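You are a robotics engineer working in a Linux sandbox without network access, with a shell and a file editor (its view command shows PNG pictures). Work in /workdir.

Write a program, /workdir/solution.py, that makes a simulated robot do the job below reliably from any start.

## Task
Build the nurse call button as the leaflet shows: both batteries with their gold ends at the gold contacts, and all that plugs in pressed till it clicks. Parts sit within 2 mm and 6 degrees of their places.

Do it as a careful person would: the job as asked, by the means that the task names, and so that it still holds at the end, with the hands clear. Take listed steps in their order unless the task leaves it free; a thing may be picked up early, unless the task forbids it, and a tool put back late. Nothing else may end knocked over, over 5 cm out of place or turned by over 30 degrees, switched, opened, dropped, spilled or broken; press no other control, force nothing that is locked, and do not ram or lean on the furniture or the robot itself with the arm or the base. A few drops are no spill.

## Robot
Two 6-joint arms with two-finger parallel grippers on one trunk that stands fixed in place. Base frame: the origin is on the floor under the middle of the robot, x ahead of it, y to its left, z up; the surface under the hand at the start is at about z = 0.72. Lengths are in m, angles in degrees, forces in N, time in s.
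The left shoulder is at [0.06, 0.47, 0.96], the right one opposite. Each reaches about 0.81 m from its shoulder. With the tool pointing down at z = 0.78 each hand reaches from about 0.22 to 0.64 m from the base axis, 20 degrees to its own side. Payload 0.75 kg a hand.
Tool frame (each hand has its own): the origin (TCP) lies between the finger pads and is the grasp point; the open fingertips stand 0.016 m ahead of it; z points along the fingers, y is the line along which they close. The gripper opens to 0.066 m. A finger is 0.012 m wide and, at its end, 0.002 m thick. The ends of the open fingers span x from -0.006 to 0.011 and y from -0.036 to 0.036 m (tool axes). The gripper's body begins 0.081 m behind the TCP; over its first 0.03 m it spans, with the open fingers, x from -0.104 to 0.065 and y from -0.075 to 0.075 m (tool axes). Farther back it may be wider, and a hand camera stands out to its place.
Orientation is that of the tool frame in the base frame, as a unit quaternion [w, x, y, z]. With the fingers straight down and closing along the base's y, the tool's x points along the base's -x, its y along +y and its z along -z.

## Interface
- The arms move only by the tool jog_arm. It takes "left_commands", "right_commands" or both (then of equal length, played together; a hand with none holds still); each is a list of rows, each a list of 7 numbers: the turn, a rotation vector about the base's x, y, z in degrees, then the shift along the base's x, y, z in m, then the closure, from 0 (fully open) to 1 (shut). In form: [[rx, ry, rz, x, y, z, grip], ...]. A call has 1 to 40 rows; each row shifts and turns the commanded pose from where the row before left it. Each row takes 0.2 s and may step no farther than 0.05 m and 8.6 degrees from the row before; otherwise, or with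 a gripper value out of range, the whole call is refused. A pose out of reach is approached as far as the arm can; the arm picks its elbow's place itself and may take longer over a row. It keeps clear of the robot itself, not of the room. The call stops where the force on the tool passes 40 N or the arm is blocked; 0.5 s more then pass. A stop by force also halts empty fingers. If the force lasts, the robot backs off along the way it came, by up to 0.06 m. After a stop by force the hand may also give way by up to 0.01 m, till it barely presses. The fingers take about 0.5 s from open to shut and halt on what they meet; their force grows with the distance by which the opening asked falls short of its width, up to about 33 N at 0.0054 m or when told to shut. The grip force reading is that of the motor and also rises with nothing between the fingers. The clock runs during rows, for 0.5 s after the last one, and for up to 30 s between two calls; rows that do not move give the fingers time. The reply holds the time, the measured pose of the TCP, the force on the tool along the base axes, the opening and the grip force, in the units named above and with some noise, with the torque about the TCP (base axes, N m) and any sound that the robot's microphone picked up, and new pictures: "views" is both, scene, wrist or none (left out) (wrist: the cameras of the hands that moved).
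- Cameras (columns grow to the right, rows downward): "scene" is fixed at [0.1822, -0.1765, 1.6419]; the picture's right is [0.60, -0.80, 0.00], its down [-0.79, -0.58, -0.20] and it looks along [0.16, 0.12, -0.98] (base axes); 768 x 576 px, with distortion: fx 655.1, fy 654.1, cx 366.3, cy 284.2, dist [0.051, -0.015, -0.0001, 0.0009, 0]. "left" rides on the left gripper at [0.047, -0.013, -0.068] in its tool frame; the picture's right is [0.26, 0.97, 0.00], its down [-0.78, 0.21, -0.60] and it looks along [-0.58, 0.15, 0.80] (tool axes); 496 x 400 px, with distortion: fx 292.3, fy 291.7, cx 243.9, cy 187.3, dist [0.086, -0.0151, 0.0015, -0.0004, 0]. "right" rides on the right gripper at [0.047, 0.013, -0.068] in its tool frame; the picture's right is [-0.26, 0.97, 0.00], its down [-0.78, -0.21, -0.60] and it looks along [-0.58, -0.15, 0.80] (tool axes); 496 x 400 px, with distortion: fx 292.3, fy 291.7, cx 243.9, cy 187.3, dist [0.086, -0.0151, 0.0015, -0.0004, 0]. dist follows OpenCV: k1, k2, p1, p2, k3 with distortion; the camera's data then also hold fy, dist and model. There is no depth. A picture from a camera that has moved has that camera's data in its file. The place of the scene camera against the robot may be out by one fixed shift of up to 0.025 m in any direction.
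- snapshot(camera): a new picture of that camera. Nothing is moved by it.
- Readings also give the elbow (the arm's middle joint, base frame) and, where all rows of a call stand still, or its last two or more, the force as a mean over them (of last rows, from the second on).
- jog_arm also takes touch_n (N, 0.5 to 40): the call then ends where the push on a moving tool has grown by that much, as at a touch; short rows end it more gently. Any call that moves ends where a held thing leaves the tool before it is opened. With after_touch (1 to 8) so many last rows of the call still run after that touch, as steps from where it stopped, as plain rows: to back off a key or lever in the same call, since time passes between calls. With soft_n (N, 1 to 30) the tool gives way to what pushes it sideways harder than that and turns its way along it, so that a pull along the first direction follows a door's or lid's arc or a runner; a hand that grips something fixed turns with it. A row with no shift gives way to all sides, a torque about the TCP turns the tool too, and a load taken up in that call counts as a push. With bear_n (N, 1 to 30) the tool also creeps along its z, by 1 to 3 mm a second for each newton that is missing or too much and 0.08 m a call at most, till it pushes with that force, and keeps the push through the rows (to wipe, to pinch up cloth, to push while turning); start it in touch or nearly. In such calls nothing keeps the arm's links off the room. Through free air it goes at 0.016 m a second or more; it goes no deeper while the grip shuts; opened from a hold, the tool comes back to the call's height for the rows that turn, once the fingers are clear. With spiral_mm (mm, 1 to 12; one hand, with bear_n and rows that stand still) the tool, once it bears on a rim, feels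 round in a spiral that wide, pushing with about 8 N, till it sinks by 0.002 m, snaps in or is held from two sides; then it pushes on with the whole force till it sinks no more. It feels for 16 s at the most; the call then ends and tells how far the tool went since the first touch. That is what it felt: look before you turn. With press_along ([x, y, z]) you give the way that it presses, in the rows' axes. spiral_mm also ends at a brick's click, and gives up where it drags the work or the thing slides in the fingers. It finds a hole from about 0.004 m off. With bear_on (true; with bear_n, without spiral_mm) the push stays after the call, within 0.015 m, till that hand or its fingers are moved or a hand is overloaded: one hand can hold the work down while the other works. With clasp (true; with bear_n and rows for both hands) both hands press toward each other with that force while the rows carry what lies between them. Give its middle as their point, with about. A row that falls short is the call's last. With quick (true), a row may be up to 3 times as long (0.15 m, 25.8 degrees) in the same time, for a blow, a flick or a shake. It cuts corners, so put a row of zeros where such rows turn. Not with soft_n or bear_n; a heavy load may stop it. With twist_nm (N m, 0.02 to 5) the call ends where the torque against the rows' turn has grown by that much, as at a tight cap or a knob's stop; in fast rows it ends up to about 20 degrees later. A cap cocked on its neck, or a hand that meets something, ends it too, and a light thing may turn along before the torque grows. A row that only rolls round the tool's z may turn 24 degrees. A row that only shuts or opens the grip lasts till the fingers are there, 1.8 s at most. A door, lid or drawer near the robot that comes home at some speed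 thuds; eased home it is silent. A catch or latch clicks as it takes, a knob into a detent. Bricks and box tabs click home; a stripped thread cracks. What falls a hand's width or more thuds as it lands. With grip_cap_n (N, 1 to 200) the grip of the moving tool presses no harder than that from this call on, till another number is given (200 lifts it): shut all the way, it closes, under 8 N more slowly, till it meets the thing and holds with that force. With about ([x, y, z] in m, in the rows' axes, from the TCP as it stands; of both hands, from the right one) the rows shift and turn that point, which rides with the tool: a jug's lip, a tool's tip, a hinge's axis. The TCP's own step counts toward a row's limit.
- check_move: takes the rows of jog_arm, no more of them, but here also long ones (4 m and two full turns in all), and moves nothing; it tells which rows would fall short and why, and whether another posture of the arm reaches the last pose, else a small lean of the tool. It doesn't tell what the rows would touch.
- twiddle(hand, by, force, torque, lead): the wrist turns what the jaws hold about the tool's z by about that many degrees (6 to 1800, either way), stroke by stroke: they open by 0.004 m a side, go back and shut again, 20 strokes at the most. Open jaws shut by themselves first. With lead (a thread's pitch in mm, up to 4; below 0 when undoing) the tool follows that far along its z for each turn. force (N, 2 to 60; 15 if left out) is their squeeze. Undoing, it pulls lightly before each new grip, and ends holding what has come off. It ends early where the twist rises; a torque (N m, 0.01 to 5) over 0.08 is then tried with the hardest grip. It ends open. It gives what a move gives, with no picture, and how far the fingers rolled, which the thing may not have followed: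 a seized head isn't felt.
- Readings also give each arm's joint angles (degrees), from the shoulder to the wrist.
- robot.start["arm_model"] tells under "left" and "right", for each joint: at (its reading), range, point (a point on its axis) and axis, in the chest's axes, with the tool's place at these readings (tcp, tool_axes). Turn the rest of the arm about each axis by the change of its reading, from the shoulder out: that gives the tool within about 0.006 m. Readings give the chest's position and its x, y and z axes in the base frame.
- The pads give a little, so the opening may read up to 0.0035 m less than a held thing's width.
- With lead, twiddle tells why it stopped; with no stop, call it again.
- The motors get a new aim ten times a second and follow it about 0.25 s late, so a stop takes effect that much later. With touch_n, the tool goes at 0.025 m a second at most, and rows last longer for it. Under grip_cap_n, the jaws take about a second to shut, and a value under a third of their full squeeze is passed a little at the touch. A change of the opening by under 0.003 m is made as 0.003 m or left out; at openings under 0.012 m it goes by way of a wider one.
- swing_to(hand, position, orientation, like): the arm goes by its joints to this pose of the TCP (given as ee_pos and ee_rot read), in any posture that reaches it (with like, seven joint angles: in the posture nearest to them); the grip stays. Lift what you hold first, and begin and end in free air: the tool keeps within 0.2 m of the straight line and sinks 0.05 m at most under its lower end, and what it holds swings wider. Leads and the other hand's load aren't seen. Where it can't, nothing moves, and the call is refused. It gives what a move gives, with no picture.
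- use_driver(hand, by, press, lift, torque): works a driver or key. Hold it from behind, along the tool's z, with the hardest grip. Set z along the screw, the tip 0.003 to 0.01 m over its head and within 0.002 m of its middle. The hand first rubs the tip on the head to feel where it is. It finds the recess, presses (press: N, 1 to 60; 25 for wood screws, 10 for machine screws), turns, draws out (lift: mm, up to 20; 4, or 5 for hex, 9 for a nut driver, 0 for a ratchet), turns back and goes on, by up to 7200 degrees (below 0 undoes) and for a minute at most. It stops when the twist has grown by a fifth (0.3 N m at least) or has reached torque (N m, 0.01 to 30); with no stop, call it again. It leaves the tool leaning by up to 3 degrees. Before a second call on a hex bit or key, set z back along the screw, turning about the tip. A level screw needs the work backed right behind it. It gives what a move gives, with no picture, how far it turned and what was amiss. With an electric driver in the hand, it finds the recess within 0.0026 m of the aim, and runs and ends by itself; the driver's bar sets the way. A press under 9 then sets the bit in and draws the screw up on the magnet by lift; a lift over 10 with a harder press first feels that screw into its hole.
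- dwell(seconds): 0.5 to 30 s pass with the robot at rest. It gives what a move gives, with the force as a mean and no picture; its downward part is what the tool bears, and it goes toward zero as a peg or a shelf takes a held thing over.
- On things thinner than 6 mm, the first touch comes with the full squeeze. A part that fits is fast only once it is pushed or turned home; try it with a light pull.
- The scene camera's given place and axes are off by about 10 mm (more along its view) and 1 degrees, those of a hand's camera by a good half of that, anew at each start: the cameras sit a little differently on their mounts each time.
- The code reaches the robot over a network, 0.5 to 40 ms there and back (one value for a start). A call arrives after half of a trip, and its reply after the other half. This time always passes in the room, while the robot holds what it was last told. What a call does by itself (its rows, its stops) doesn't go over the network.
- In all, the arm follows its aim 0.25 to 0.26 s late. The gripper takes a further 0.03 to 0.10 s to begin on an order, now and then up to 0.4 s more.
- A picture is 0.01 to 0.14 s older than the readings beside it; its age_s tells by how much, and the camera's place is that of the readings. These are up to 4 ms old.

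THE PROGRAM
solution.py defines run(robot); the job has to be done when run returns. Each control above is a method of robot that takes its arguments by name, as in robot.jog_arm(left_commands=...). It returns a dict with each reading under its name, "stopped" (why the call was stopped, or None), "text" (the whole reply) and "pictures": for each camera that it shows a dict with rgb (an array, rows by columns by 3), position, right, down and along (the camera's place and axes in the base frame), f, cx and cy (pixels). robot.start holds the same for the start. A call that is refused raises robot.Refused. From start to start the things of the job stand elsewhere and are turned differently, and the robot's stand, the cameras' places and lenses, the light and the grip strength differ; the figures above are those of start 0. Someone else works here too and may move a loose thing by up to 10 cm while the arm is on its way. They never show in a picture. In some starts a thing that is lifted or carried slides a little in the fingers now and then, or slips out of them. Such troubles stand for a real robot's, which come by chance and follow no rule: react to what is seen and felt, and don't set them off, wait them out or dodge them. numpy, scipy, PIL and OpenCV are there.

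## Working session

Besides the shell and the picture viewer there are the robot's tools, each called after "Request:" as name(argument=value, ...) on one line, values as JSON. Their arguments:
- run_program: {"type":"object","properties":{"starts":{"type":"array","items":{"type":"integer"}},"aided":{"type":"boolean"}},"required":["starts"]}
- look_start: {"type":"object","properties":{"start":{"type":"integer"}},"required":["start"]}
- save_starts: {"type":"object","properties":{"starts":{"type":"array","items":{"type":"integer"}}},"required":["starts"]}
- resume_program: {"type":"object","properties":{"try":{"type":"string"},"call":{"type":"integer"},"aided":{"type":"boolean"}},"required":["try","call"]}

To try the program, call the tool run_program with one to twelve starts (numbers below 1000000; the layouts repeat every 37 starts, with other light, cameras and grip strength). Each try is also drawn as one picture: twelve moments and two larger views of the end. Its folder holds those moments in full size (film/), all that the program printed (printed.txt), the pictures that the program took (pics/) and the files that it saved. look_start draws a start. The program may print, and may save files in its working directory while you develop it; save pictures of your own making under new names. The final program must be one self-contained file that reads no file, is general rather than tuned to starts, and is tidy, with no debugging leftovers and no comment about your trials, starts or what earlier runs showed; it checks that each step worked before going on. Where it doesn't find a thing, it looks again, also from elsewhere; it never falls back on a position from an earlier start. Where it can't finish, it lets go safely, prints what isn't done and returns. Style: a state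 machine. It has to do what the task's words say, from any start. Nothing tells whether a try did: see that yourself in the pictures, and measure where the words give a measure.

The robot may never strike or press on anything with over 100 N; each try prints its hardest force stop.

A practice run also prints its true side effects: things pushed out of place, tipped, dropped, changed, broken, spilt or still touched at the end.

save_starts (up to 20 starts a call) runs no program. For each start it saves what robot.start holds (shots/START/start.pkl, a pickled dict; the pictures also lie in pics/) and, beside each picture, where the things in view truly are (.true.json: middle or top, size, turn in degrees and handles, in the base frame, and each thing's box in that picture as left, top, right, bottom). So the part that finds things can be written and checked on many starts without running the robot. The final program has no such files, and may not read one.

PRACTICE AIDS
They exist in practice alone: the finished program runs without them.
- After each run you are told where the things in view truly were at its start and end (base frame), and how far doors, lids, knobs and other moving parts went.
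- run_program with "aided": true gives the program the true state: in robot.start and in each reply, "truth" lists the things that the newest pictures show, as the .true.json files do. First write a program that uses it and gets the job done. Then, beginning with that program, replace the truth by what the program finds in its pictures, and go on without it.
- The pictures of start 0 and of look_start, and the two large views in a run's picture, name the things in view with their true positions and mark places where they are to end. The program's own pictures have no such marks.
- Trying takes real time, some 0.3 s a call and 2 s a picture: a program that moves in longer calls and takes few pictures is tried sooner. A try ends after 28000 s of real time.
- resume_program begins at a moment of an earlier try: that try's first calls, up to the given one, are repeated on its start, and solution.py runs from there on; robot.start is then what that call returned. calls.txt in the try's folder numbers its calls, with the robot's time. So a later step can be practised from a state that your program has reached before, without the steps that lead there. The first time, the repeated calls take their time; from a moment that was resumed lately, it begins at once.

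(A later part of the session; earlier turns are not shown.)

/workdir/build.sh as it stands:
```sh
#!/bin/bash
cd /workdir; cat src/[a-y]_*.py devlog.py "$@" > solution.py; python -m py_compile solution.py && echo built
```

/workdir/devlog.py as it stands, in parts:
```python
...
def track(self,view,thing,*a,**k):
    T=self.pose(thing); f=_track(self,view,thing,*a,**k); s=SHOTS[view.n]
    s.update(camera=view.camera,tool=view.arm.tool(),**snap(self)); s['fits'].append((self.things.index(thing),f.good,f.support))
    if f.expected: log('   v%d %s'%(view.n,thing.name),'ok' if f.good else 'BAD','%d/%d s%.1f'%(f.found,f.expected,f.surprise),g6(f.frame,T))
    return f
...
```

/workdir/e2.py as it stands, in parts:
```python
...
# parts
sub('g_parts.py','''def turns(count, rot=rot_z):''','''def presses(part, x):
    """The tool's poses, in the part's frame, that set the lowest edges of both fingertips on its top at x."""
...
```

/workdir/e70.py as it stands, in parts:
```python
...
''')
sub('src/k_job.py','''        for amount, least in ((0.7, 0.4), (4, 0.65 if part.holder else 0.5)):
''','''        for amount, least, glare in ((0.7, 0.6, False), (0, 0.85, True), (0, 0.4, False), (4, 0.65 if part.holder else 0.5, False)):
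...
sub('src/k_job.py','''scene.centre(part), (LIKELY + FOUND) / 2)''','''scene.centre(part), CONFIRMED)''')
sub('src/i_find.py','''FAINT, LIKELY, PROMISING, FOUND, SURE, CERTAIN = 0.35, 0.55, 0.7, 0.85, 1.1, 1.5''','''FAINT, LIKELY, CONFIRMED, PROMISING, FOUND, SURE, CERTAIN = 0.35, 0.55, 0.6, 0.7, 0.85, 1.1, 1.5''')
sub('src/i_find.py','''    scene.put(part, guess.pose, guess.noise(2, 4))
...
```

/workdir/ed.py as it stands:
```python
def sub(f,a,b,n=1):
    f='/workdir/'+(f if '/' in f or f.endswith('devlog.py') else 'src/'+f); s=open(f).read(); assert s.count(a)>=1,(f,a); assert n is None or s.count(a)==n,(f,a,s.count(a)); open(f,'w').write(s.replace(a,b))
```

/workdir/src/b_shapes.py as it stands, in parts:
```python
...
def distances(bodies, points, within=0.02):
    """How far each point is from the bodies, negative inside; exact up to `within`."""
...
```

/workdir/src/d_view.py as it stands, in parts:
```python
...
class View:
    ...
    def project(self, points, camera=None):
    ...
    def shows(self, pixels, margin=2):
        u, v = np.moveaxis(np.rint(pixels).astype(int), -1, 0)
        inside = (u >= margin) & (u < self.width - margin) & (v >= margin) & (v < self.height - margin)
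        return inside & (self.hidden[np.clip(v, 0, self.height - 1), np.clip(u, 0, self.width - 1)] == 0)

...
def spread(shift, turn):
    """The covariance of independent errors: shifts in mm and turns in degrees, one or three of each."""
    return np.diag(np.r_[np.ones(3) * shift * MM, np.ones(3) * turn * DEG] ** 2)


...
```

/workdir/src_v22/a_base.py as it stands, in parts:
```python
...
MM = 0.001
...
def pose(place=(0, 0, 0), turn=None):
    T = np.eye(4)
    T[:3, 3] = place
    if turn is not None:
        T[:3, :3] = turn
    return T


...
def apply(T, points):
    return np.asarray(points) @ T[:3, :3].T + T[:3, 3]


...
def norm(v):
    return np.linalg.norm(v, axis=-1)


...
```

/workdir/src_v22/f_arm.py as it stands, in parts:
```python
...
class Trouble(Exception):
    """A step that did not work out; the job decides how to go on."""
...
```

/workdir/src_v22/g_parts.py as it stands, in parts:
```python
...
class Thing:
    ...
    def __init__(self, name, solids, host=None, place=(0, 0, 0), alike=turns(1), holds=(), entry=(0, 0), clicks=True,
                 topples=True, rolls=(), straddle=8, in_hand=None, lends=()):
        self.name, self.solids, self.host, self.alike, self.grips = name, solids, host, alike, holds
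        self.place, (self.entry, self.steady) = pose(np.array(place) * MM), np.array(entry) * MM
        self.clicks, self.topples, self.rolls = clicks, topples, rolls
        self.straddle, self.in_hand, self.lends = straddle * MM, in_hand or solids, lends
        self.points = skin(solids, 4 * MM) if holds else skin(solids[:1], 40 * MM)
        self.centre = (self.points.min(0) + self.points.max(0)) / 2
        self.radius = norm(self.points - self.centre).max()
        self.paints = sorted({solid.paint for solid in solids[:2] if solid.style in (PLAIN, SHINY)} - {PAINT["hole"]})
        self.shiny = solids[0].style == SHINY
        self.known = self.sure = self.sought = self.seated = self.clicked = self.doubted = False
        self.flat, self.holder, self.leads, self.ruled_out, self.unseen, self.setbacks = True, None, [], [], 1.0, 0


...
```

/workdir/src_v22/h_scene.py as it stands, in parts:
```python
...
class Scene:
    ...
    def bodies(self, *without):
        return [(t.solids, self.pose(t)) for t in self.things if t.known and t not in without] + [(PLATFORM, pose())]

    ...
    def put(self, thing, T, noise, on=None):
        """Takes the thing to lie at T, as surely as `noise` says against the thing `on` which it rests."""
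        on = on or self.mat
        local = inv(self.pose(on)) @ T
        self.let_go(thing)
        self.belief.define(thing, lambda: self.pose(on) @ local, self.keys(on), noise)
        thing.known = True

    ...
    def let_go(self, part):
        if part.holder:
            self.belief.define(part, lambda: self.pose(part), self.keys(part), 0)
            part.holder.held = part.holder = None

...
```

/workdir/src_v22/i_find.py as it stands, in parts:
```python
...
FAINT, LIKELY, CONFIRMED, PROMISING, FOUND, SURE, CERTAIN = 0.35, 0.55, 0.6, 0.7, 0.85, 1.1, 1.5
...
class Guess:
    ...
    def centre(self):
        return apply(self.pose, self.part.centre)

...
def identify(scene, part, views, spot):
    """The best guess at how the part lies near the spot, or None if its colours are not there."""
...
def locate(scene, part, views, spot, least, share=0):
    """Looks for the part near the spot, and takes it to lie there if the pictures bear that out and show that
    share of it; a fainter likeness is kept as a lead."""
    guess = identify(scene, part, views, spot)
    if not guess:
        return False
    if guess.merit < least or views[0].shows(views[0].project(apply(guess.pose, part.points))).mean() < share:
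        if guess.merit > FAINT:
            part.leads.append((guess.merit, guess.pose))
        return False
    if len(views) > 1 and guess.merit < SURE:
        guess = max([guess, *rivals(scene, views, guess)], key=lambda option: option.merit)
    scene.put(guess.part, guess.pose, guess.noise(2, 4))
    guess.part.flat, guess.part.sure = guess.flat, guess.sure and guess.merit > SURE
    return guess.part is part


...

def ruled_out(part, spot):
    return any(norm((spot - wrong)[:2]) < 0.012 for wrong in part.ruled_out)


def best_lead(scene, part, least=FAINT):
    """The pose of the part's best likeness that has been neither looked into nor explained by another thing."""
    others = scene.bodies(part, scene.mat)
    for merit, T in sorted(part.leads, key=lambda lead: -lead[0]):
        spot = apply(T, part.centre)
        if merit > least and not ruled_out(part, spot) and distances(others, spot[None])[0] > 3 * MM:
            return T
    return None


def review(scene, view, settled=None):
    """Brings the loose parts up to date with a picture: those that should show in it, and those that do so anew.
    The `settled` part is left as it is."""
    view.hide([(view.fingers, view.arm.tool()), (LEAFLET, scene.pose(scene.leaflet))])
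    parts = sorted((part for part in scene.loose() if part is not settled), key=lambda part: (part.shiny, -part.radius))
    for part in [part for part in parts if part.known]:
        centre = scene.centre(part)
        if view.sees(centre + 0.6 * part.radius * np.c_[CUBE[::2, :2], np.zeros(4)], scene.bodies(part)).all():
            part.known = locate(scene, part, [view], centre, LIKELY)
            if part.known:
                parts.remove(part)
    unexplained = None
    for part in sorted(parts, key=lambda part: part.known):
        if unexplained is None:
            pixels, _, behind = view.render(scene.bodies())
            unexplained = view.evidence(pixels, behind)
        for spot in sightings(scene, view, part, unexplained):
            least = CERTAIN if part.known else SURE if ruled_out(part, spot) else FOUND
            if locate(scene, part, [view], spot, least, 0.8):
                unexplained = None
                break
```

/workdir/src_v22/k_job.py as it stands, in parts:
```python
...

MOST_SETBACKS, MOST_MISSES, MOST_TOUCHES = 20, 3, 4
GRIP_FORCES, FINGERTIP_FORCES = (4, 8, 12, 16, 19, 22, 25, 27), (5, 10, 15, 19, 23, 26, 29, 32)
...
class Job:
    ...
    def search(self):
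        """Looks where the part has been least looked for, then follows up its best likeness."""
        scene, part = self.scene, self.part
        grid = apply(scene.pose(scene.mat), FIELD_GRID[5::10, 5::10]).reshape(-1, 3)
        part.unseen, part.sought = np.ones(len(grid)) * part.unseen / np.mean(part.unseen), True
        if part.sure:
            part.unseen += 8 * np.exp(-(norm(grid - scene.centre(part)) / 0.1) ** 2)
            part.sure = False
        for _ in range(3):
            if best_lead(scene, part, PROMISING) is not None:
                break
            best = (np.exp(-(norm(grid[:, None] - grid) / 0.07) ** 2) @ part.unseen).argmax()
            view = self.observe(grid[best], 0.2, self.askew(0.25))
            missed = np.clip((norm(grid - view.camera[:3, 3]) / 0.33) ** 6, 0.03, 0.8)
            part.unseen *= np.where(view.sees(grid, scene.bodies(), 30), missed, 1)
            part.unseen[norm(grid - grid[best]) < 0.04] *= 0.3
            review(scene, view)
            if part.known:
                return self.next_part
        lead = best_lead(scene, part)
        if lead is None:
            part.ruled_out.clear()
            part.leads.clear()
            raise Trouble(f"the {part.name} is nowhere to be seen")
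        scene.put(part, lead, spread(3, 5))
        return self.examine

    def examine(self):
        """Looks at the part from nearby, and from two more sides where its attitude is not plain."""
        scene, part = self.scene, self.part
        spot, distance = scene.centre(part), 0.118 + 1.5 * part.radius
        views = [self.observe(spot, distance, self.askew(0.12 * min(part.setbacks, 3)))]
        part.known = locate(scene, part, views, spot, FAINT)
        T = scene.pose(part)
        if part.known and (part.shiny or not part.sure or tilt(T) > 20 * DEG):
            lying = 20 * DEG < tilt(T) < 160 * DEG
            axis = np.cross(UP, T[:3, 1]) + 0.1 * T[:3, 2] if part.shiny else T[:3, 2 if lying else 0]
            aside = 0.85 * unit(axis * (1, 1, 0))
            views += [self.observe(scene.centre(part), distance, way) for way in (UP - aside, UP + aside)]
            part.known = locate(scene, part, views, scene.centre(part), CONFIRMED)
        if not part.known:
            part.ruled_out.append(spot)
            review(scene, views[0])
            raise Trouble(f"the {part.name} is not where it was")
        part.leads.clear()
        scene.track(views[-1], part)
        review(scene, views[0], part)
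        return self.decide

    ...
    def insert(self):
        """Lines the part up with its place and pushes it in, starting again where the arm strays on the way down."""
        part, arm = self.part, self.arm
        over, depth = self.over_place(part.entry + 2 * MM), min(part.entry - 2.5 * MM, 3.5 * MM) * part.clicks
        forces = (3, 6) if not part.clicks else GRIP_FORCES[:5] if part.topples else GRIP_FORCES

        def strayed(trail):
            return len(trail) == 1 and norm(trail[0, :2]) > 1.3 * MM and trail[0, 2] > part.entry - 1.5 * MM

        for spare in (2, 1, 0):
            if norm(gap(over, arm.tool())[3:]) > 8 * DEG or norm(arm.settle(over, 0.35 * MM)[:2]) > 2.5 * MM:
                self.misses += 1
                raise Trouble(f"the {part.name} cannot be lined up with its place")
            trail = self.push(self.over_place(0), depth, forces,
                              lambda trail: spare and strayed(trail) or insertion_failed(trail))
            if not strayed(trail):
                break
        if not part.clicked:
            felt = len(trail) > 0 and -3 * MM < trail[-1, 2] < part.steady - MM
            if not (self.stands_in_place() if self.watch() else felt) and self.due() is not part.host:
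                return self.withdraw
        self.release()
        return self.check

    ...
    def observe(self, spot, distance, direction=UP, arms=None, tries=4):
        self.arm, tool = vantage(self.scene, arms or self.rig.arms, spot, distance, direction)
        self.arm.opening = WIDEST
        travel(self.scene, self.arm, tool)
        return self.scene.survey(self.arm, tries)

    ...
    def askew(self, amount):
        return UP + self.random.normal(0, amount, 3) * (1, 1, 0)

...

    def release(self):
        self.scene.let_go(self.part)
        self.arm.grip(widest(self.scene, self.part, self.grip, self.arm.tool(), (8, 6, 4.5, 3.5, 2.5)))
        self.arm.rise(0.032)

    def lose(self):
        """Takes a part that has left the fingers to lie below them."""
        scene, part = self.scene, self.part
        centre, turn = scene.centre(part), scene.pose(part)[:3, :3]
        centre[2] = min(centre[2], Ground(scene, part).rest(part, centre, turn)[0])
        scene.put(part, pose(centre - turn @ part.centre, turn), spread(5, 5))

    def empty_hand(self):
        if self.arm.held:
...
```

```bash
cd /workdir && python - <<'E'
from ed import sub
sub('i_find.py','''    share of it; a fainter likeness is kept as a lead."""
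    guess = identify(scene, part, views, spot)
    if not guess:
        return False
    if guess.merit < least or views[0].shows(views[0].project(apply(guess.pose, part.points))).mean() < share:
        if guess.merit > FAINT:
            part.leads.append((guess.merit, guess.pose))
        return False
''','''    share of it. Even a faint likeness is kept as a lead."""
    guess = identify(scene, part, views, spot)
    if not guess or guess.merit < FAINT:
        return False
    part.leads.append((min(guess.merit, SURE), guess.pose))
    if guess.merit < least or views[0].shows(views[0].project(apply(guess.pose, part.points))).mean() < share:
        return False
''')
sub('i_find.py','''def ruled_out(part, spot):
    return any(norm((spot - wrong)[:2]) < 0.012 for wrong in part.ruled_out)


def best_lead(scene, part, least=FAINT):
    """The pose of the part's best likeness that has been neither looked into nor explained by another thing."""
    others = scene.bodies(part, scene.mat)
    for merit, T in sorted(part.leads, key=lambda lead: -lead[0]):
        spot = apply(T, part.centre)
        if merit > least and not ruled_out(part, spot) and distances(others, spot[None])[0] > 3 * MM:
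            return T
    return None
''','''def vain_looks(part, spot):
    """How often the part has been looked for in vain at this spot."""
    return sum(norm((spot - looked)[:, :2]).min() < 0.012 for looked in part.missed_at)


def best_lead(scene, part, least=FAINT):
    """The pose of the part's best likeness that no other thing explains. A look in vain only weakens a lead, for a
    part may have lain in the hand's shadow."""
    others, best = scene.bodies(part, scene.mat), None
    for merit, T in part.leads:
        spot = apply(T, part.centre)
        merit *= 0.62 ** vain_looks(part, spot)
        if merit > least and distances(others, spot[None])[0] > 3 * MM:
            least, best = merit, T
    return best
''')
sub('i_find.py','SURE if ruled_out(part, spot) else FOUND','SURE if vain_looks(part, spot) else FOUND')
sub('g_parts.py','self.leads, self.ruled_out, self.unseen','self.leads, self.missed_at, self.unseen')
sub('k_job.py','''            part.ruled_out.clear()
            part.leads.clear()
            raise''','''            part.missed_at.clear()
            raise''')
sub('k_job.py','''        views = [self.observe(spot, distance, self.askew(0.12 * min(part.setbacks, 3)))]
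''','''        slant = 0.45 if vain_looks(part, spot) else 0.12 * min(part.setbacks, 3)
        views = [self.observe(spot, distance, self.askew(slant))]
''')
sub('k_job.py','''            part.ruled_out.append(spot)
            review(scene, views[0])
            raise Trouble(f"the {part.name} is not where it was")
        part.leads.clear()
        scene.track(views[-1], part)
''','''            part.missed_at.append(np.array([spot, scene.centre(part)]))
            review(scene, views[0])
            raise Trouble(f"the {part.name} is not where it was")
        scene.track(views[-1], part)
        self.remember()
''')
sub('k_job.py','''    def release(self):
        self.scene.let_go(self.part)
''','''    def remember(self):
        """Keeps where the part now lies as the one lead to it, should a later picture miss it."""
        self.part.leads, self.part.missed_at = [(SURE, self.scene.pose(self.part))], []

    def release(self):
        self.scene.let_go(self.part)
        self.remember()
''')
sub('k_job.py','''        scene.put(part, pose(centre - turn @ part.centre, turn), spread(5, 5))
''','''        scene.put(part, pose(centre - turn @ part.centre, turn), spread(5, 5))
        self.remember()
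''')
sub('k_job.py','''        if not part.clicked:
            felt =''','''        if not part.clicked and not (part is self.cover and (trail[:4, 2] < part.steady - MM).any()):
            felt =''')
sub('k_job.py','''        """Lines the part up with its place and pushes it in, starting again where the arm strays on the way down."""
''','''        """Lines the part up with its place and pushes it in, starting again where the arm strays on the way down.
        A cover that has come down lightly is on the back, even if the fingers have slid on it since."""
''')
sub('k_job.py','MOST_SETBACKS, MOST_MISSES, MOST_TOUCHES = 20, 3, 4','MOST_SETBACKS, MOST_MISSES, MOST_TOUCHES = 30, 3, 4')
E
grep -n "ruled_out" src/*.py devlog.py; cat src/j_plan.py; cat t60_shade.txt
```

```text
# ---------------------------------------------------------------- choosing poses and ways

BODY_POINTS, BODY_CORNERS = skin(HAND_BODY, 14 * MM), np.insert(skin(HAND_BODY[:3], 1), 3, 1, 1)
BOUND_POINTS, BOUND_CORNERS = skin(HAND_BOUNDS, 20 * MM), skin(HAND_BOUNDS, 1)
LOOK_TURNS = np.array([pose(turn=rot_z(yaw * DEG) @ rot_y(pitch * DEG) @ rot_x(roll * DEG) @ DOWN)
                       for yaw in range(0, 360, 15) for pitch in range(-50, 51, 10) for roll in range(-24, 25, 12)])
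HEADROOM = 0.038


@functools.lru_cache(maxsize=64)
def hand_points(opening_mm):
    """Points on the hand, and the room that each needs beyond itself."""
    fingers = finger_solids(opening_mm * MM)
    points = np.vstack([skin(fingers[::2], 3 * MM), skin(fingers[1::2], 10 * MM), BODY_POINTS])
    return points, 0.4 * MM + 0.05 * norm((points - FINGERTIP) * (1, 0.5, 1))


def on_platform(points, berth):
    return ((points[..., 0] < PLATFORM_FRONT + berth) & (points[..., 2] < PLATFORM_TOP + berth)).any(-1)


def barred(arm, q):
    """Whether these joint readings would bring the hand too near the robot's own platform."""
    return on_platform(apply(arm_pose(arm.shoulder, q + sag(q)), BOUND_POINTS), arm.berth)


def lean(tools):
    return np.pi - tilt(tools)


def strain(arm, tools):
    """What it costs the arm to hold these tool poses; infinite where it can't."""
    costs, fine = np.full(tools.shape[:-2], np.inf), lean(tools) < 60 * DEG
    fine[fine] = (tools[fine][:, 2] @ BODY_CORNERS.T).min(1) > TABLE_HEIGHT + 0.012
    tools = tools[fine]
    q = arm.solve(tools)
    room = np.minimum(q - JOINT_LOW, JOINT_HIGH - q) / DEG
    cost = (np.clip(1 - room / (10, 6, 10, 50, 15, 15), 0, 1) ** 2 * (1, 4, 2, 2, 1, 1)).sum(1)
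    slant = np.arccos(np.clip(-tools[:, 2, :3] @ arm.belief.value[arm.mount][:3, 2], -1, 1))
    cost += (lean(tools) / (35 * DEG)) ** 2 + (np.maximum(slant - 40 * DEG, 0) / (15 * DEG)) ** 2
    cost += (np.maximum(60 * DEG - q[:, 2], 0) / (14 * DEG)) ** 2 + 0.3 * (q[:, 5] / np.pi) ** 2
    corners = BOUND_CORNERS @ tools[:, :3, :3].swapaxes(1, 2) + tools[:, None, :3, 3]
    costs[fine] = np.where((room > 0).all(1) & ~on_platform(corners, -15 * MM), cost, np.inf)
    return costs


def clearance(bodies, tool, opening, lifts=(0, 0.008, 0.02, 0.04)):
    """The room to spare for the hand at this pose and on its way down to it."""
    points, margin = hand_points(round(opening / MM))
    points = apply(tool, points)
    return (distances(bodies, np.vstack([points + UP * lift for lift in lifts])) - np.tile(margin, len(lifts))).min()


def cheapest(costs, extra, most, limit=np.inf):
    """The index with the least cost plus `extra(index)`, which is dear to reckon, and that sum."""
    best, least = None, limit
    for index in np.argsort(costs)[:most]:
        if costs[index] >= least:
            break
        total = costs[index] + extra(index)
        if total < least:
            best, least = index, total
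    return best, least if best is not None else np.inf


def best_pose(arm, tools, opening, bodies, costs=0, most=24):
    """Which of these tool poses suits the arm best and leaves the hand room, and its cost."""
    def crowding(index):
        room = -np.inf if barred(arm, arm.solve(tools[index])) else clearance(bodies, tools[index], opening) / MM
        return np.inf if room < -2.5 else 3 * max(1 - room / 5, 0) ** 2 + 8 * max(-room, 0)

    costs = strain(arm, tools) + costs
    fine = np.flatnonzero(costs < np.inf)
    if len(fine):
        points = hand_points(round(opening / MM))[0]
        tips = points[(points[:, 2] > 11 * MM)][::4] @ tools[fine, :3, :3].swapaxes(1, 2) + tools[fine, None, :3, 3]
        costs[fine[distances(bodies, tips.reshape(-1, 3), MM).reshape(len(fine), -1).min(1) < -0.3 * MM]] = np.inf
    return cheapest(costs, crowding, most)


def gaping(grip, slack):
    return min(grip.width + 2 * slack, WIDEST)


def widest(scene, part, grip, tool, slacks):
    """The opening with the first of these slacks (mm) round the part that leaves the hand at this pose room."""
    openings = [gaping(grip, slack * MM) for slack in slacks]
    rooms = [clearance(scene.obstacles(part), tool, opening) for opening in openings]
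    return next(opening for opening, room in zip(openings, rooms) if room >= min(MM, max(rooms) - 0.3 * MM))


def aslant(part, tools):
    """What it costs to push a part home with these tool poses."""
    return (lean(tools) / (17 * DEG)) ** 2 * part.clicks


def free_places(scene, part, attitudes):
    """Poses in which the part, turned in one of these ways, lies on the work board clear of everything else."""
    ground = Ground(scene, part)
    free = (np.abs(ground.height) < MM) & (FIELD_GRID[..., 1] < 0.06)
    room, grid = cv2.distanceTransform(free.astype(np.uint8), cv2.DIST_L2, 5) * CELL, apply(ground.frame, FIELD_GRID)
    score = np.minimum(room - 0.8 * part.radius, 0.03) - 0.05 * norm(grid - scene.seat(part)[:3, 3])
    score[room < 8 * MM + min(0.8 * part.radius, 0.028)] = -np.inf
    spots = []
    while score.max() > -np.inf and len(spots) < 14:
        spots.append(grid.reshape(-1, 3)[score.argmax()])
        score[norm(grid - spots[-1]) < 0.055] = -np.inf
    ways = [pose(-R @ part.centre - UP * ((part.points - part.centre) @ R[2]).min(), R) for R in attitudes]
    places = [pose(spot) @ way for spot in spots for way in ways]
    places = [T for T in places if room[ground.cells(apply(T, part.points[::5]))].min() > 4 * MM]
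    return np.array(places).reshape(-1, 4, 4)


def rests(scene, part):
    """Poses in which the part may be set down, upright or on its way there, and what each costs."""
    angles = [angle for angle in (0, 90, 180) if angle * DEG < 45 * DEG + tilt(scene.pose(part)) * part.topples]
    places = free_places(scene, part, [R for _, choices in tilted_turns(angles, part.alike) for R in choices])
    return places, 2.0 * (tilt(places) > DEG)


def leeway(rot, fees, shift=0):
    """Small moves of the tool, with what each costs: none, turns about its fingertips by these angles either way,
    and a shift along its x either way."""
    fees = {0: 0} | fees | {-angle: fee for angle, fee in fees.items()}
    moves = [(pose(FINGERTIP, rot(angle * DEG)) @ pose(-FINGERTIP), fee) for angle, fee in fees.items()]
    moves += [(pose((x, 0, 0)), 1.5) for x in (-shift, shift) if shift]
    return [np.array(column) for column in zip(*moves)]


class Reach:
    """What it costs each hold, an arm with a grip, to have a part at each of some places. Whether the hand has room
    there is dear to reckon: it counts as `untried` till it is checked."""

    def __init__(self, part, bodies, holds, places, slack, play=leeway(rot_x, {}), fee=None, untried=0):
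        self.part, self.bodies, self.holds, self.places, self.slack = part, bodies, holds, places, slack
        self.play, self.fee, self.choice = play, fee or (lambda tools: 0), {}
        self.cost = np.zeros((len(holds), len(places))) + untried
        for row, (arm, grip) in zip(self.cost, holds):
            tools, fees = self.options(grip, places)
            row += (strain(arm, tools) + fees).min((1, 2))

    def options(self, grip, places):
        tools = places[:, None, None] @ ((self.part.alike @ grip.tool)[:, None] @ self.play[0])
        return tools, self.play[1] + self.fee(tools) + np.zeros(tools.shape[:3])

    def check(self, hold, place):
        """Puts the true cost in; returns whether that was there already."""
        if (hold, place) in self.choice:
            return True
        arm, grip = self.holds[hold]
        tools, fees = self.options(grip, self.places[[place]])
        opening = gaping(grip, self.slack)
        index, self.cost[hold, place] = best_pose(arm, tools.reshape(-1, 4, 4), opening, self.bodies, fees.ravel(), 12)
        spin, play = divmod(index or 0, len(self.play[0]))
        self.choice[hold, place] = self.part.alike[spin], self.play[0][play]
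        return False


class Plan:
    """The cheapest way to bring a part to its place. A hand takes it as it lies, or has it already as `held`; as
    often as need be it is set down at a rest and taken anew, for a `detour` each time. Going straight to the place
    costs `doubt`, and `luck` shuffles the choice after a setback."""

    def __init__(self, scene, part, luck, detour, doubt, held=None):
        lent = [grip for other in scene.parts if other.seated and other.host is part for grip in other.lends]
        self.holds = holds = list(itertools.product(scene.rig.arms, part.grips + lent)) + ([held] if held else [])
        reach = functools.partial(Reach, part, scene.obstacles(part), holds)
        self.fees, self.detour, self.doubt = [grip.cost for _, grip in holds] + luck(len(holds)), detour, doubt
        rolls = {angle: (angle / 3.8) ** 2 for angle in part.rolls if not part.clicked}
        spins = luck((len(part.alike), 1))
        self.first = reach(scene.pose(part)[None], 3.5 * MM, leeway(rot_x, rolls, 3 * MM), lambda tools: spins)
        if held:
            self.first.cost[:], self.first.cost[-1], self.first.choice[len(holds) - 1, 0] = np.inf, -self.fees[-1], None
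        angles = (-4, 4, -8, 8) if rolls and part.topples else ()
        tips = [rot(angle * DEG) for angle in angles for rot in (rot_x, rot_y)]
        seats = scene.seat(part) @ np.array([pose(turn=R) for R in [np.eye(3)] + tips])
        self.last = reach(seats, 3 * MM, fee=lambda tools: aslant(part, tools))
        self.tipped = (tilt(inv(scene.seat(part)) @ seats) / (3 * DEG)) ** 2
        self.cost, self.steps = self.search(0)
        if self.cost > detour + 3 and not part.clicked:
            places, self.resting = rests(scene, part)
            drops = {12: 1, 24: 3.5} if part.topples and tilt(scene.pose(part)) > 10 * DEG else {}
            if len(places):
                self.leave = reach(pose(3 * MM * UP) @ places, 1.5 * MM, leeway(rot_y, drops), untried=0.5)
                self.take = reach(places, 3.5 * MM, untried=1)
                self.take.cost[len(holds) - bool(held):] = np.inf
                self.cost, self.steps = min((self.cost, self.steps), self.search(3), key=lambda plan: plan[0])

    def search(self, relays):
        """The cost and steps of the best way with so many rests at most, checked step by step till all hold."""
        for _ in range(1500):
            ends, onward = [self.last.cost + self.tipped], []
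            for _ in range(relays):
                onward.append(self.take.cost + (self.fees + ends[-1].min(1))[:, None])
                ends.append(self.leave.cost + onward[-1].min(0) + self.resting + self.detour)
            totals = self.first.cost[:, 0] + self.fees + [end.min(1) for end in ends]
            totals[0] += self.doubt
            count, hold = np.unravel_index(totals.argmin(), totals.shape)
            if totals[count, hold] == np.inf:
                break
            steps = [(self.first, hold, 0)]
            for k in range(count, 0, -1):
                rest = ends[k][hold].argmin()
                steps.append((self.leave, hold, rest))
                hold = onward[k - 1][:, rest].argmin()
                steps.append((self.take, hold, rest))
            steps.append((self.last, hold, ends[0][hold].argmin()))
            if all([table.check(hold, place) for table, hold, place in steps]):
                return totals.min(), steps
        return np.inf, None

    def step(self, index):
        """A step's arm and grip, the pose that the part has there, and how the tool is turned from the grip."""
        table, hold, place = self.steps[index]
        spin, play = table.choice[hold, place]
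        return *self.holds[hold], table.places[place] @ spin, play


def let_down(scene, arm, part, opening):
    """A free place for the held part: upright if the hand can do that, else as the upright hand has it."""
    hold, spins = scene.belief.value[part], turns(24)[:, :3, :3]
    places = free_places(scene, part, [spin @ R for R in (np.eye(3), DOWN @ hold[:3, :3]) for spin in spins])
    drops = np.maximum(scene.pose(scene.mat)[2, 3] + 2 * MM - places[:, 2] @ inv(hold) @ np.r_[FINGERTIP, 1], 0)
    places[:, 2, 3] += drops
    costs = 4.0 * (tilt(places) > DEG) + drops / MM
    index, _ = best_pose(arm, places @ inv(hold), opening, scene.obstacles(part), costs, 200)
    return None if index is None else places[index]


def vantage(scene, arms, spot, distance, direction=UP):
    """An arm and a pose for its tool from which its camera sees the spot, from about that distance and direction."""
    bodies, floor, options, costs = scene.obstacles(), scene.pose(scene.mat)[2, 3], [], []
    for arm in arms:
        mount = scene.belief.value[arm.mount]
        for aim, stretch in itertools.product((-0.25, 0), (1, 1.2, 1.5)):
            ray = mount[:3, :3] @ unit(np.array([0, aim, 1]))
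            tools = LOOK_TURNS.copy()
            tools[:, :3, 3] = spot - tools[:, :3, :3] @ (mount[:3, 3] + ray * distance * stretch)
            askew = norm(tools[:, :3, :3] @ ray + unit(direction)) / 0.3
            cost = 0.4 * strain(arm, tools) + askew ** 2 + 4 * (stretch - 1) + 0.5 * norm(arm.solve(tools) - arm.joints)
            costs.append(np.where(tools[:, 2, 3] > floor + HEADROOM + 0.016, cost, np.inf))
            options += [(arm, tool) for tool in tools]

    def hindrance(index):
        arm, tool = options[index]
        eye, points = apply(tool, scene.belief.value[arm.mount][:3, 3]), apply(tool, hand_points(round(WIDEST / MM))[0])
        low = points[:, 2].min() < floor + HEADROOM
        if low or barred(arm, arm.solve(tool)) or distances(bodies, points).min() < 0.016:
            return np.inf
        return 6 * (cast(bodies, eye, unit(spot - eye)[None])[0][0] < norm(spot - eye) - 0.025)

    index, _ = cheapest(np.concatenate(costs), hindrance, 1500)
    if index is None:
        raise Trouble("no hand can look there")
    return options[index]


def parking(arm):
    return pose(arm.shoulder + (0.2, 0, -0.01), DOWN)


def between(a, b):
    """Joint readings from a to b that keep the wrist on a straight line and turn the hand evenly."""
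    ends = [pose(apply(arm_pose(0, q), -HAND * UP) + HAND * UP) for q in (a, b)]
    count = int(max(norm(gap(*ends)) / 0.025, *np.abs(b - a) / (np.array([3.5, 3.5, 3.5, 6, 6, 7]) * DEG))) + 2
    path, straight = np.linspace(a, b, count), arm_joints(0, np.linspace(*ends, count))
    pitch = path[:, 4] + (path - straight)[:, 1:3].sum(1)
    path[:, 4] = np.clip(pitch, JOINT_LOW[4] - JOINT_SPARE[4], JOINT_HIGH[4] + JOINT_SPARE[4])
    path[:, :3] = straight[:, :3]
    return path


def route(scene, arm, goal):
    """Joint readings that take the tool to `goal`: up, across at a height that clears everything, and down."""
    here, floor = arm.tool(), scene.pose(scene.mat)[2, 3]
    points = hand_points(round(arm.opening / MM))[0][::2]
    if arm.held:
        points = np.vstack([points, apply(scene.belief.value[arm.held], arm.held.points)])
    bodies = scene.obstacles(arm.held, *[part for part in scene.parts if part.seated and part.host is arm.held])
    lows = [apply(T, points)[:, 2].min() for T in (here, goal)]
    for height in max(floor + HEADROOM + 4 * MM, min(lows)) + np.array([0, 0.015, 0.03, 0.05, 0.08, 0.12, 0.16, 0.2]):
        ends = [raised(T, max(height - low, 0)) for T, low in zip((here, goal), lows)]
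        across = between(*[arm.reach(T) for T in ends])
        swept = np.vstack([apply(arm.tool(q), points) for q in across])
        room = min(0.012, *(distances(bodies, apply(T, points)).min() - MM for T in ends))
        if (swept[:, 2].min() > floor + HEADROOM - 2 * MM and distances(bodies, swept).min() > max(room, 4 * MM)
                and not any(barred(arm, q) for q in across[1:-1])):
            down = [arm.reach(nudge(ends[1], gap(goal, ends[1]) * k / 4)) for k in range(5) if lows[1] < height]
            return arm.line(ends[0], 0.015) + list(across) + down
    raise Trouble(f"there is no free way for the {arm.side} arm")


def go(scene, arm, goal):
    if not arm.anchored:
        clear = max(scene.pose(scene.mat)[2, 3] + 0.09 - arm.tool()[2, 3], 0)
        arm.rise(clear)
        arm.anchor(raised(arm.tool(), 0.01))
    arm.follow(route(scene, arm, goal))


def park(scene, arm):
    if norm(gap(parking(arm), arm.tool())[:3]) > 0.04:
        go(scene, arm, parking(arm))


def travel(scene, arm, goal):
    """Takes one arm's tool to `goal`, with the other arm out of the way."""
    for other in scene.rig.arms:
        if other is not arm:
            park(scene, other)
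    go(scene, arm, goal)
301
```

```bash
cd /workdir && while pgrep -f t60.py >/dev/null; do sleep 5; done; cat t60_shade.txt
```

```text
301
lamp    matF 5/10 m0.83,0.88,1.24 | matN 11/11 m1.29,1.43,1.79 | mat3 2/2 m1.29,1.33,1.39 | tabF 12/36 m-0.30,0.27,0.78 | tabN 14/19 m0.11,0.54,1.15 | tab3 16/17 m0.79,0.85,0.99 | false n52 >.35:34 >.55:6 >.85:0
radio   matF 11/12 m0.95,1.01,1.17 | matN 16/17 m1.20,1.26,1.35 | mat3 12/12 m1.15,1.19,1.29 | tabF 16/25 m0.37,0.80,1.04 | tabN 19/22 m0.84,1.06,1.20 | tab3 12/14 m1.02,1.11,1.16 | false n52 >.35:35 >.55:12 >.85:1
```

```bash
cd /workdir && export OMP_NUM_THREADS=1 OPENBLAS_NUM_THREADS=1; time python t60.py shade2 lens key battery switch buzzer; ./build.sh
```

```text
227
buzzer  matF 4/4 m1.59,1.59,1.70 | matN 1/4 m1.17,1.26,1.38 | mat3 3/3 m1.42,1.43,1.45
switch  matF 1/1 m1.66,1.66,1.66 | matN 5/5 m0.83,0.85,1.35 | mat3 1/1 m1.33,1.33,1.33
battery matF 5/6 m-0.43,1.29,1.32 | matN 2/2 m1.33,1.34,1.38 | mat3 1/1 m1.09,1.09,1.09 | tabF 6/10 m0.67,0.99,1.26 | tabN 3/7 m1.07,1.27,1.31 | tab3 5/6 m1.08,1.34,1.35
lens    matF 1/1 m1.78,1.78,1.78 | matN 2/2 m2.02,2.07,2.15 | tabF 23/51 m-1.00,0.78,1.51 | tabN 18/26 m-0.54,1.07,1.53 | tab3 15/17 m1.34,1.42,1.67
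key     matF 1/2 m2.31,2.32,2.34 | matN 4/5 m1.66,1.94,2.25 | tabF 19/41 m0.38,1.11,1.56 | tabN 11/18 m1.30,1.51,1.77 | tab3 14/14 m1.80,1.90,1.94
built
real	3m21.868s
user	6m32.224s
sys	0m1.721s
```

Request:
run_program(starts=[138,175,1006,155,180,182,159,160,163,168,174,173], aided=true)

```text
start 138: the program ran to its end; ended at 1742 s after 849 calls; force stops 0; side effects: none; picture: runs/046_start138/film.png
truly, at the start (base frame, m): circuit board middle [0.595, 0.25, 0.741], turned -90.0 degrees; signal lamp middle [0.387, 0.395, 0.727], turned -163.0 degrees; round buzzer middle [0.461, 0.252, 0.735], turned 25.0 degrees; push switch middle [0.51, 0.255, 0.736], turned -90.0 degrees; radio module middle [0.5, 0.322, 0.735], turned 159.0 degrees; battery cell middle [0.52, -0.123, 0.736], turned 44.0 degrees; battery cell middle [0.383, -0.105, 0.736], turned -31.0 degrees; call unit cover middle [0.429, 0.114, 0.742], turned 64.0 degrees; round call key middle [0.6, -0.163, 0.737], turned 90.0 degrees; lamp lens middle [0.482, -0.03, 0.737], turned 170.0 degrees; purple work board middle [0.51, 0.065, 0.728], turned -90.0 degrees; call unit back middle [0.56, 0.065, 0.739], turned -90.0 degrees; call button leaflet middle [0.745, 0.065, 0.853], turned -90.0 degrees
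truly, at the end (base frame, m): call unit cover middle [0.56, 0.065, 0.748], turned -90.0 degrees; round call key middle [0.561, 0.077, 0.764], turned 90.0 degrees; lamp lens middle [0.561, 0.129, 0.764], turned 107.0 degrees
The call button is built.
calls 849 pics 173 real 3219 cpu 455 setbacks 5

start 175: the program ran to its end; ended at 4471 s after 2485 calls; force stops 3, the hardest at 44 N; side effects: none; picture: runs/046_start175/film.png
truly, at the start (base frame, m): circuit board middle [0.595, 0.25, 0.741], turned -90.0 degrees; signal lamp middle [0.386, 0.395, 0.727], turned -163.0 degrees; round buzzer middle [0.461, 0.252, 0.735], turned 25.0 degrees; push switch middle [0.51, 0.255, 0.736], turned -90.0 degrees; radio module middle [0.5, 0.322, 0.735], turned 159.0 degrees; battery cell middle [0.52, -0.122, 0.736], turned 44.0 degrees; battery cell middle [0.383, -0.105, 0.736], turned -31.0 degrees; call unit cover middle [0.429, 0.114, 0.742], turned 64.0 degrees; round call key middle [0.6, -0.163, 0.737], turned 90.0 degrees; lamp lens middle [0.482, -0.03, 0.737], turned 170.0 degrees; purple work board middle [0.51, 0.065, 0.728], turned -90.0 degrees; call unit back middle [0.56, 0.065, 0.739], turned -90.0 degrees
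truly, at the end (base frame, m): circuit board middle [0.558, 0.097, 0.743], turned -90.0 degrees; push switch middle [0.558, 0.08, 0.749], turned 180.0 degrees; call unit cover middle [0.559, 0.067, 0.748], turned -90.0 degrees; round call key middle [0.436, 0.218, 0.737], turned 58.0 degrees; lamp lens middle [0.559, 0.131, 0.764], turned -115.0 degrees
Not done: circuit board, key not fitted.
Not sure: no click was heard from battery.
calls 2485 pics 502 real 6285 cpu 666 setbacks 40

start 1006: the program ran to its end; ended at 1307 s after 669 calls; force stops 0; side effects: none; picture: runs/046_start1006/film.png
truly, at the start (base frame, m): circuit board middle [0.595, 0.2, 0.741], turned -90.0 degrees; signal lamp middle [0.388, 0.337, 0.726], turned -130.0 degrees; round buzzer middle [0.492, 0.127, 0.735], turned -124.0 degrees; push switch middle [0.505, 0.169, 0.736], turned 130.0 degrees; radio module middle [0.361, 0.253, 0.726], turned 12.0 degrees; battery cell middle [0.532, -0.12, 0.736], turned -138.0 degrees; battery cell middle [0.385, -0.215, 0.736], turned 15.0 degrees; call unit cover middle [0.44, 0.015, 0.742], turned -90.0 degrees; round call key middle [0.566, -0.223, 0.737], turned 75.0 degrees; lamp lens middle [0.377, 0.044, 0.737], turned 95.0 degrees; purple work board middle [0.51, 0.015, 0.728], turned -90.0 degrees; call unit back middle [0.56, 0.015, 0.739], turned -90.0 degrees
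truly, at the end (base frame, m): call unit cover middle [0.56, 0.015, 0.748], turned -90.0 degrees; round call key middle [0.56, 0.027, 0.764], turned 45.0 degrees; lamp lens middle [0.56, 0.079, 0.764], turned 2.0 degrees
The call button is built.
calls 669 pics 127 real 2519 cpu 279 setbacks 1

start 155: the program ran to its end; ended at 1391 s after 660 calls; force stops 0; side effects: none; picture: runs/046_start155/film.png
truly, at the start (base frame, m): circuit board middle [0.595, 0.2, 0.741], turned -90.0 degrees; signal lamp middle [0.388, 0.337, 0.726], turned -130.0 degrees; round buzzer middle [0.492, 0.127, 0.735], turned -124.0 degrees; push switch middle [0.505, 0.169, 0.736], turned 130.0 degrees; radio module middle [0.361, 0.253, 0.726], turned 12.0 degrees; battery cell middle [0.532, -0.12, 0.736], turned -138.0 degrees; battery cell middle [0.385, -0.215, 0.736], turned 15.0 degrees; call unit cover middle [0.44, 0.015, 0.742], turned -90.0 degrees; round call key middle [0.566, -0.223, 0.737], turned 75.0 degrees; lamp lens middle [0.377, 0.044, 0.737], turned 95.0 degrees; purple work board middle [0.51, 0.015, 0.728], turned -90.0 degrees; call unit back middle [0.56, 0.015, 0.739], turned -90.0 degrees; call button leaflet middle [0.745, 0.015, 0.853], turned -90.0 degrees
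truly, at the end (base frame, m): call unit cover middle [0.559, 0.015, 0.748], turned -90.0 degrees; round call key middle [0.559, 0.027, 0.764], turned -108.0 degrees; lamp lens middle [0.559, 0.079, 0.764], turned 38.0 degrees
The call button is built.
calls 660 pics 138 real 2704 cpu 333 setbacks 0

start 180: the program ran to its end; ended at 1584 s after 696 calls; force stops 0; side effects: none; picture: runs/046_start180/film.png
truly, at the start (base frame, m): circuit board middle [0.595, 0.15, 0.741], turned -90.0 degrees; signal lamp middle [0.572, 0.075, 0.736], turned 155.0 degrees; round buzzer middle [0.504, 0.126, 0.735], turned 98.0 degrees; push switch middle [0.51, 0.155, 0.736], turned -90.0 degrees; radio module middle [0.355, 0.136, 0.726], turned 2.0 degrees; battery cell middle [0.56, -0.212, 0.736], turned 48.0 degrees; battery cell middle [0.502, -0.237, 0.736], turned 139.0 degrees; call unit cover middle [0.427, -0.02, 0.742], turned -60.0 degrees; round call key middle [0.365, -0.305, 0.733], turned -108.0 degrees; lamp lens middle [0.399, -0.144, 0.737], turned -145.0 degrees; purple work board middle [0.51, -0.035, 0.728], turned -90.0 degrees; call unit back middle [0.56, -0.035, 0.739], turned -90.0 degrees
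truly, at the end (base frame, m): circuit board middle [0.559, -0.006, 0.743], turned -90.0 degrees; push switch middle [0.559, -0.023, 0.748], turned -88.0 degrees; radio module middle [0.554, -0.046, 0.748], turned -87.0 degrees; call unit cover middle [0.56, -0.035, 0.748], turned -90.0 degrees; round call key middle [0.56, -0.023, 0.764], turned 101.0 degrees; lamp lens middle [0.559, 0.029, 0.764], turned -24.0 degrees
The call button is built.
calls 696 pics 165 real 2941 cpu 434 setbacks 5

start 182: the program ran to its end; ended at 1476 s after 695 calls; force stops 0; side effects: none; picture: runs/046_start182/film.png
truly, at the start (base frame, m): circuit board middle [0.595, 0.1, 0.741], turned -90.0 degrees; signal lamp middle [0.516, 0.112, 0.736], turned -3.0 degrees; round buzzer middle [0.459, -0.087, 0.735], turned 8.0 degrees; push switch middle [0.498, -0.122, 0.736], turned -174.0 degrees; radio module middle [0.417, 0.177, 0.735], turned -157.0 degrees; battery cell middle [0.473, -0.313, 0.736], turned -33.0 degrees; battery cell middle [0.544, -0.218, 0.736], turned 86.0 degrees; call unit cover middle [0.44, 0.026, 0.742], turned 107.0 degrees; round call key middle [0.387, -0.149, 0.737], turned 149.0 degrees; lamp lens middle [0.36, -0.126, 0.729], turned -89.0 degrees; purple work board middle [0.51, -0.085, 0.728], turned -90.0 degrees; call unit back middle [0.56, -0.085, 0.739], turned -90.0 degrees
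truly, at the end (base frame, m): call unit cover middle [0.559, -0.085, 0.748], turned -90.0 degrees; round call key middle [0.559, -0.073, 0.764], turned 29.0 degrees; lamp lens middle [0.559, -0.021, 0.764], turned 116.0 degrees
The call button is built.
calls 695 pics 150 real 2778 cpu 373 setbacks 3

start 159: the program ran to its end; ended at 1309 s after 560 calls; force stops 0; side effects: none; picture: runs/046_start159/film.png
truly, at the start (base frame, m): circuit board middle [0.545, 0.15, 0.741], turned -90.0 degrees; signal lamp middle [0.316, 0.046, 0.726], turned -93.0 degrees; round buzzer middle [0.445, -0.026, 0.735], turned 92.0 degrees; push switch middle [0.468, 0.125, 0.736], turned 116.0 degrees; radio module middle [0.487, 0.222, 0.735], turned -113.0 degrees; battery cell middle [0.516, -0.17, 0.736], turned 150.0 degrees; battery cell middle [0.559, -0.262, 0.736], turned 2.0 degrees; call unit cover middle [0.39, -0.035, 0.742], turned -90.0 degrees; round call key middle [0.451, -0.185, 0.737], turned 21.0 degrees; lamp lens middle [0.325, -0.371, 0.729], turned 177.0 degrees; purple work board middle [0.46, -0.035, 0.728], turned -90.0 degrees; call unit back middle [0.51, -0.035, 0.739], turned -90.0 degrees; call button leaflet middle [0.695, -0.035, 0.853], turned -90.0 degrees
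truly, at the end (base frame, m): circuit board middle [0.509, -0.006, 0.743], turned -90.0 degrees; push switch middle [0.509, -0.023, 0.748], turned 91.0 degrees; radio module middle [0.504, -0.046, 0.747], turned -89.0 degrees; call unit cover middle [0.509, -0.035, 0.748], turned -90.0 degrees; round call key middle [0.509, -0.023, 0.764], turned -136.0 degrees; lamp lens middle [0.509, 0.029, 0.764], turned 121.0 degrees
The call button is built.
calls 560 pics 131 real 2650 cpu 409 setbacks 1

start 160: the program ran to its end; ended at 1280 s after 609 calls; force stops 0; side effects: none; picture: runs/046_start160/film.png
truly, at the start (base frame, m): circuit board middle [0.495, 0.15, 0.741], turned -90.0 degrees; signal lamp middle [0.553, 0.212, 0.726], turned 82.0 degrees; round buzzer middle [0.358, 0.033, 0.735], turned 93.0 degrees; push switch middle [0.438, 0.109, 0.736], turned -88.0 degrees; radio module middle [0.524, -0.048, 0.735], turned -40.0 degrees; battery cell middle [0.285, -0.239, 0.736], turned -76.0 degrees; battery cell middle [0.287, -0.082, 0.736], turned 156.0 degrees; call unit cover middle [0.364, -0.268, 0.742], turned -99.0 degrees; round call key middle [0.289, -0.176, 0.737], turned -85.0 degrees; lamp lens middle [0.28, 0.034, 0.737], turned 32.0 degrees; purple work board middle [0.41, -0.035, 0.728], turned -90.0 degrees; call unit back middle [0.46, -0.035, 0.739], turned -90.0 degrees; call button leaflet middle [0.645, -0.035, 0.853], turned -90.0 degrees
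truly, at the end (base frame, m): circuit board middle [0.459, -0.006, 0.743], turned -90.0 degrees; push switch middle [0.459, -0.023, 0.748], turned -89.0 degrees; radio module middle [0.454, -0.046, 0.747], turned -90.0 degrees; call unit cover middle [0.459, -0.035, 0.748], turned -90.0 degrees; round call key middle [0.459, -0.023, 0.764], turned 97.0 degrees; lamp lens middle [0.459, 0.029, 0.764], turned -70.0 degrees
The call button is built.
calls 609 pics 136 real 2335 cpu 295 setbacks 2

start 163: the program ran to its end; ended at 1684 s after 749 calls; force stops 0; side effects: none; picture: runs/046_start163/film.png
truly, at the start (base frame, m): circuit board middle [0.545, 0.25, 0.741], turned -90.0 degrees; signal lamp middle [0.316, 0.315, 0.727], turned -130.0 degrees; round buzzer middle [0.441, 0.211, 0.735], turned -23.0 degrees; push switch middle [0.503, 0.232, 0.736], turned 39.0 degrees; radio module middle [0.374, 0.143, 0.735], turned 10.0 degrees; battery cell middle [0.549, -0.066, 0.736], turned 44.0 degrees; battery cell middle [0.475, -0.154, 0.736], turned 92.0 degrees; call unit cover middle [0.408, -0.08, 0.742], turned 82.0 degrees; round call key middle [0.334, -0.215, 0.737], turned 121.0 degrees; lamp lens middle [0.305, 0.155, 0.73], turned -69.0 degrees; purple work board middle [0.46, 0.065, 0.728], turned -90.0 degrees; call unit back middle [0.51, 0.065, 0.739], turned -90.0 degrees; call button leaflet middle [0.695, 0.065, 0.853], turned -90.0 degrees
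truly, at the end (base frame, m): call unit cover middle [0.51, 0.064, 0.748], turned -90.0 degrees; round call key middle [0.51, 0.076, 0.764], turned -27.0 degrees; lamp lens middle [0.51, 0.128, 0.764], turned -8.0 degrees
The call button is built.
calls 749 pics 164 real 3091 cpu 464 setbacks 4

start 168: the program ran to its end; ended at 1541 s after 718 calls; force stops 0; side effects: none; picture: runs/046_start168/film.png
truly, at the start (base frame, m): circuit board middle [0.495, 0.05, 0.741], turned -90.0 degrees; signal lamp middle [0.267, 0.135, 0.727], turned -176.0 degrees; round buzzer middle [0.382, -0.005, 0.735], turned 141.0 degrees; push switch middle [0.362, 0.051, 0.736], turned 95.0 degrees; radio module middle [0.361, 0.124, 0.735], turned -10.0 degrees; battery cell middle [0.467, -0.279, 0.736], turned -75.0 degrees; battery cell middle [0.442, -0.356, 0.736], turned 180.0 degrees; call unit cover middle [0.34, -0.135, 0.742], turned -90.0 degrees; round call key middle [0.264, 0.01, 0.733], turned 137.0 degrees; lamp lens middle [0.283, -0.357, 0.737], turned 149.0 degrees; purple work board middle [0.41, -0.135, 0.728], turned -90.0 degrees; call unit back middle [0.46, -0.135, 0.739], turned -90.0 degrees; call button leaflet middle [0.652, -0.129, 0.853], turned -90.0 degrees
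truly, at the end (base frame, m): call unit cover middle [0.459, -0.136, 0.748], turned -90.0 degrees; round call key middle [0.459, -0.124, 0.764], turned 113.0 degrees; lamp lens middle [0.459, -0.072, 0.764], turned -104.0 degrees; purple work board middle [0.409, -0.136, 0.728], turned -90.0 degrees; call unit back middle [0.459, -0.136, 0.739], turned -90.0 degrees
The call button is built.
calls 718 pics 158 real 3091 cpu 496 setbacks 3

start 174: the program ran to its end; ended at 1330 s after 566 calls; force stops 0; side effects: none; picture: runs/046_start174/film.png
truly, at the start (base frame, m): circuit board middle [0.545, 0.2, 0.741], turned -90.0 degrees; signal lamp middle [0.351, 0.313, 0.727], turned 134.0 degrees; round buzzer middle [0.455, 0.047, 0.735], turned 83.0 degrees; push switch middle [0.421, 0.165, 0.736], turned 83.0 degrees; radio module middle [0.343, 0.133, 0.735], turned 121.0 degrees; battery cell middle [0.537, -0.13, 0.737], turned 116.0 degrees; battery cell middle [0.526, -0.217, 0.736], turned 14.0 degrees; call unit cover middle [0.387, -0.083, 0.742], turned 75.0 degrees; round call key middle [0.315, -0.219, 0.733], turned -51.0 degrees; lamp lens middle [0.609, -0.22, 0.729], turned -88.0 degrees; purple work board middle [0.46, 0.015, 0.728], turned -90.0 degrees; call unit back middle [0.51, 0.015, 0.739], turned -90.0 degrees
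truly, at the end (base frame, m): call unit cover middle [0.51, 0.015, 0.748], turned -90.0 degrees; round call key middle [0.51, 0.027, 0.764], turned 103.0 degrees; lamp lens middle [0.511, 0.079, 0.764], turned -76.0 degrees
The call button is built.
calls 566 pics 142 real 2578 cpu 386 setbacks 4

start 173: the program ran to its end; ended at 2006 s after 979 calls; force stops 0; side effects: none; picture: runs/046_start173/film.png
truly, at the start (base frame, m): circuit board middle [0.385, 0.173, 0.741], turned -45.0 degrees; signal lamp middle [0.288, 0.056, 0.736], turned 139.0 degrees; round buzzer middle [0.338, 0.044, 0.735], turned 126.0 degrees; push switch middle [0.411, 0.015, 0.736], turned 81.0 degrees; radio module middle [0.293, -0.06, 0.726], turned -89.0 degrees; battery cell middle [0.681, -0.135, 0.736], turned 168.0 degrees; battery cell middle [0.545, -0.124, 0.736], turned -94.0 degrees; call unit cover middle [0.407, -0.067, 0.742], turned -45.0 degrees; round call key middle [0.443, -0.211, 0.733], turned 3.0 degrees; lamp lens middle [0.565, -0.296, 0.737], turned -146.0 degrees; call unit back middle [0.491, 0.018, 0.739], turned -45.0 degrees; purple work board middle [0.456, -0.018, 0.728], turned -45.0 degrees; call button leaflet middle [0.628, 0.146, 0.853], turned -45.0 degrees
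truly, at the end (base frame, m): call unit cover middle [0.491, 0.019, 0.748], turned -45.0 degrees; round call key middle [0.483, 0.028, 0.764], turned 12.0 degrees; lamp lens middle [0.446, 0.065, 0.764], turned 169.0 degrees
The call button is built.
calls 979 pics 217 real 3486 cpu 526 setbacks 4
```

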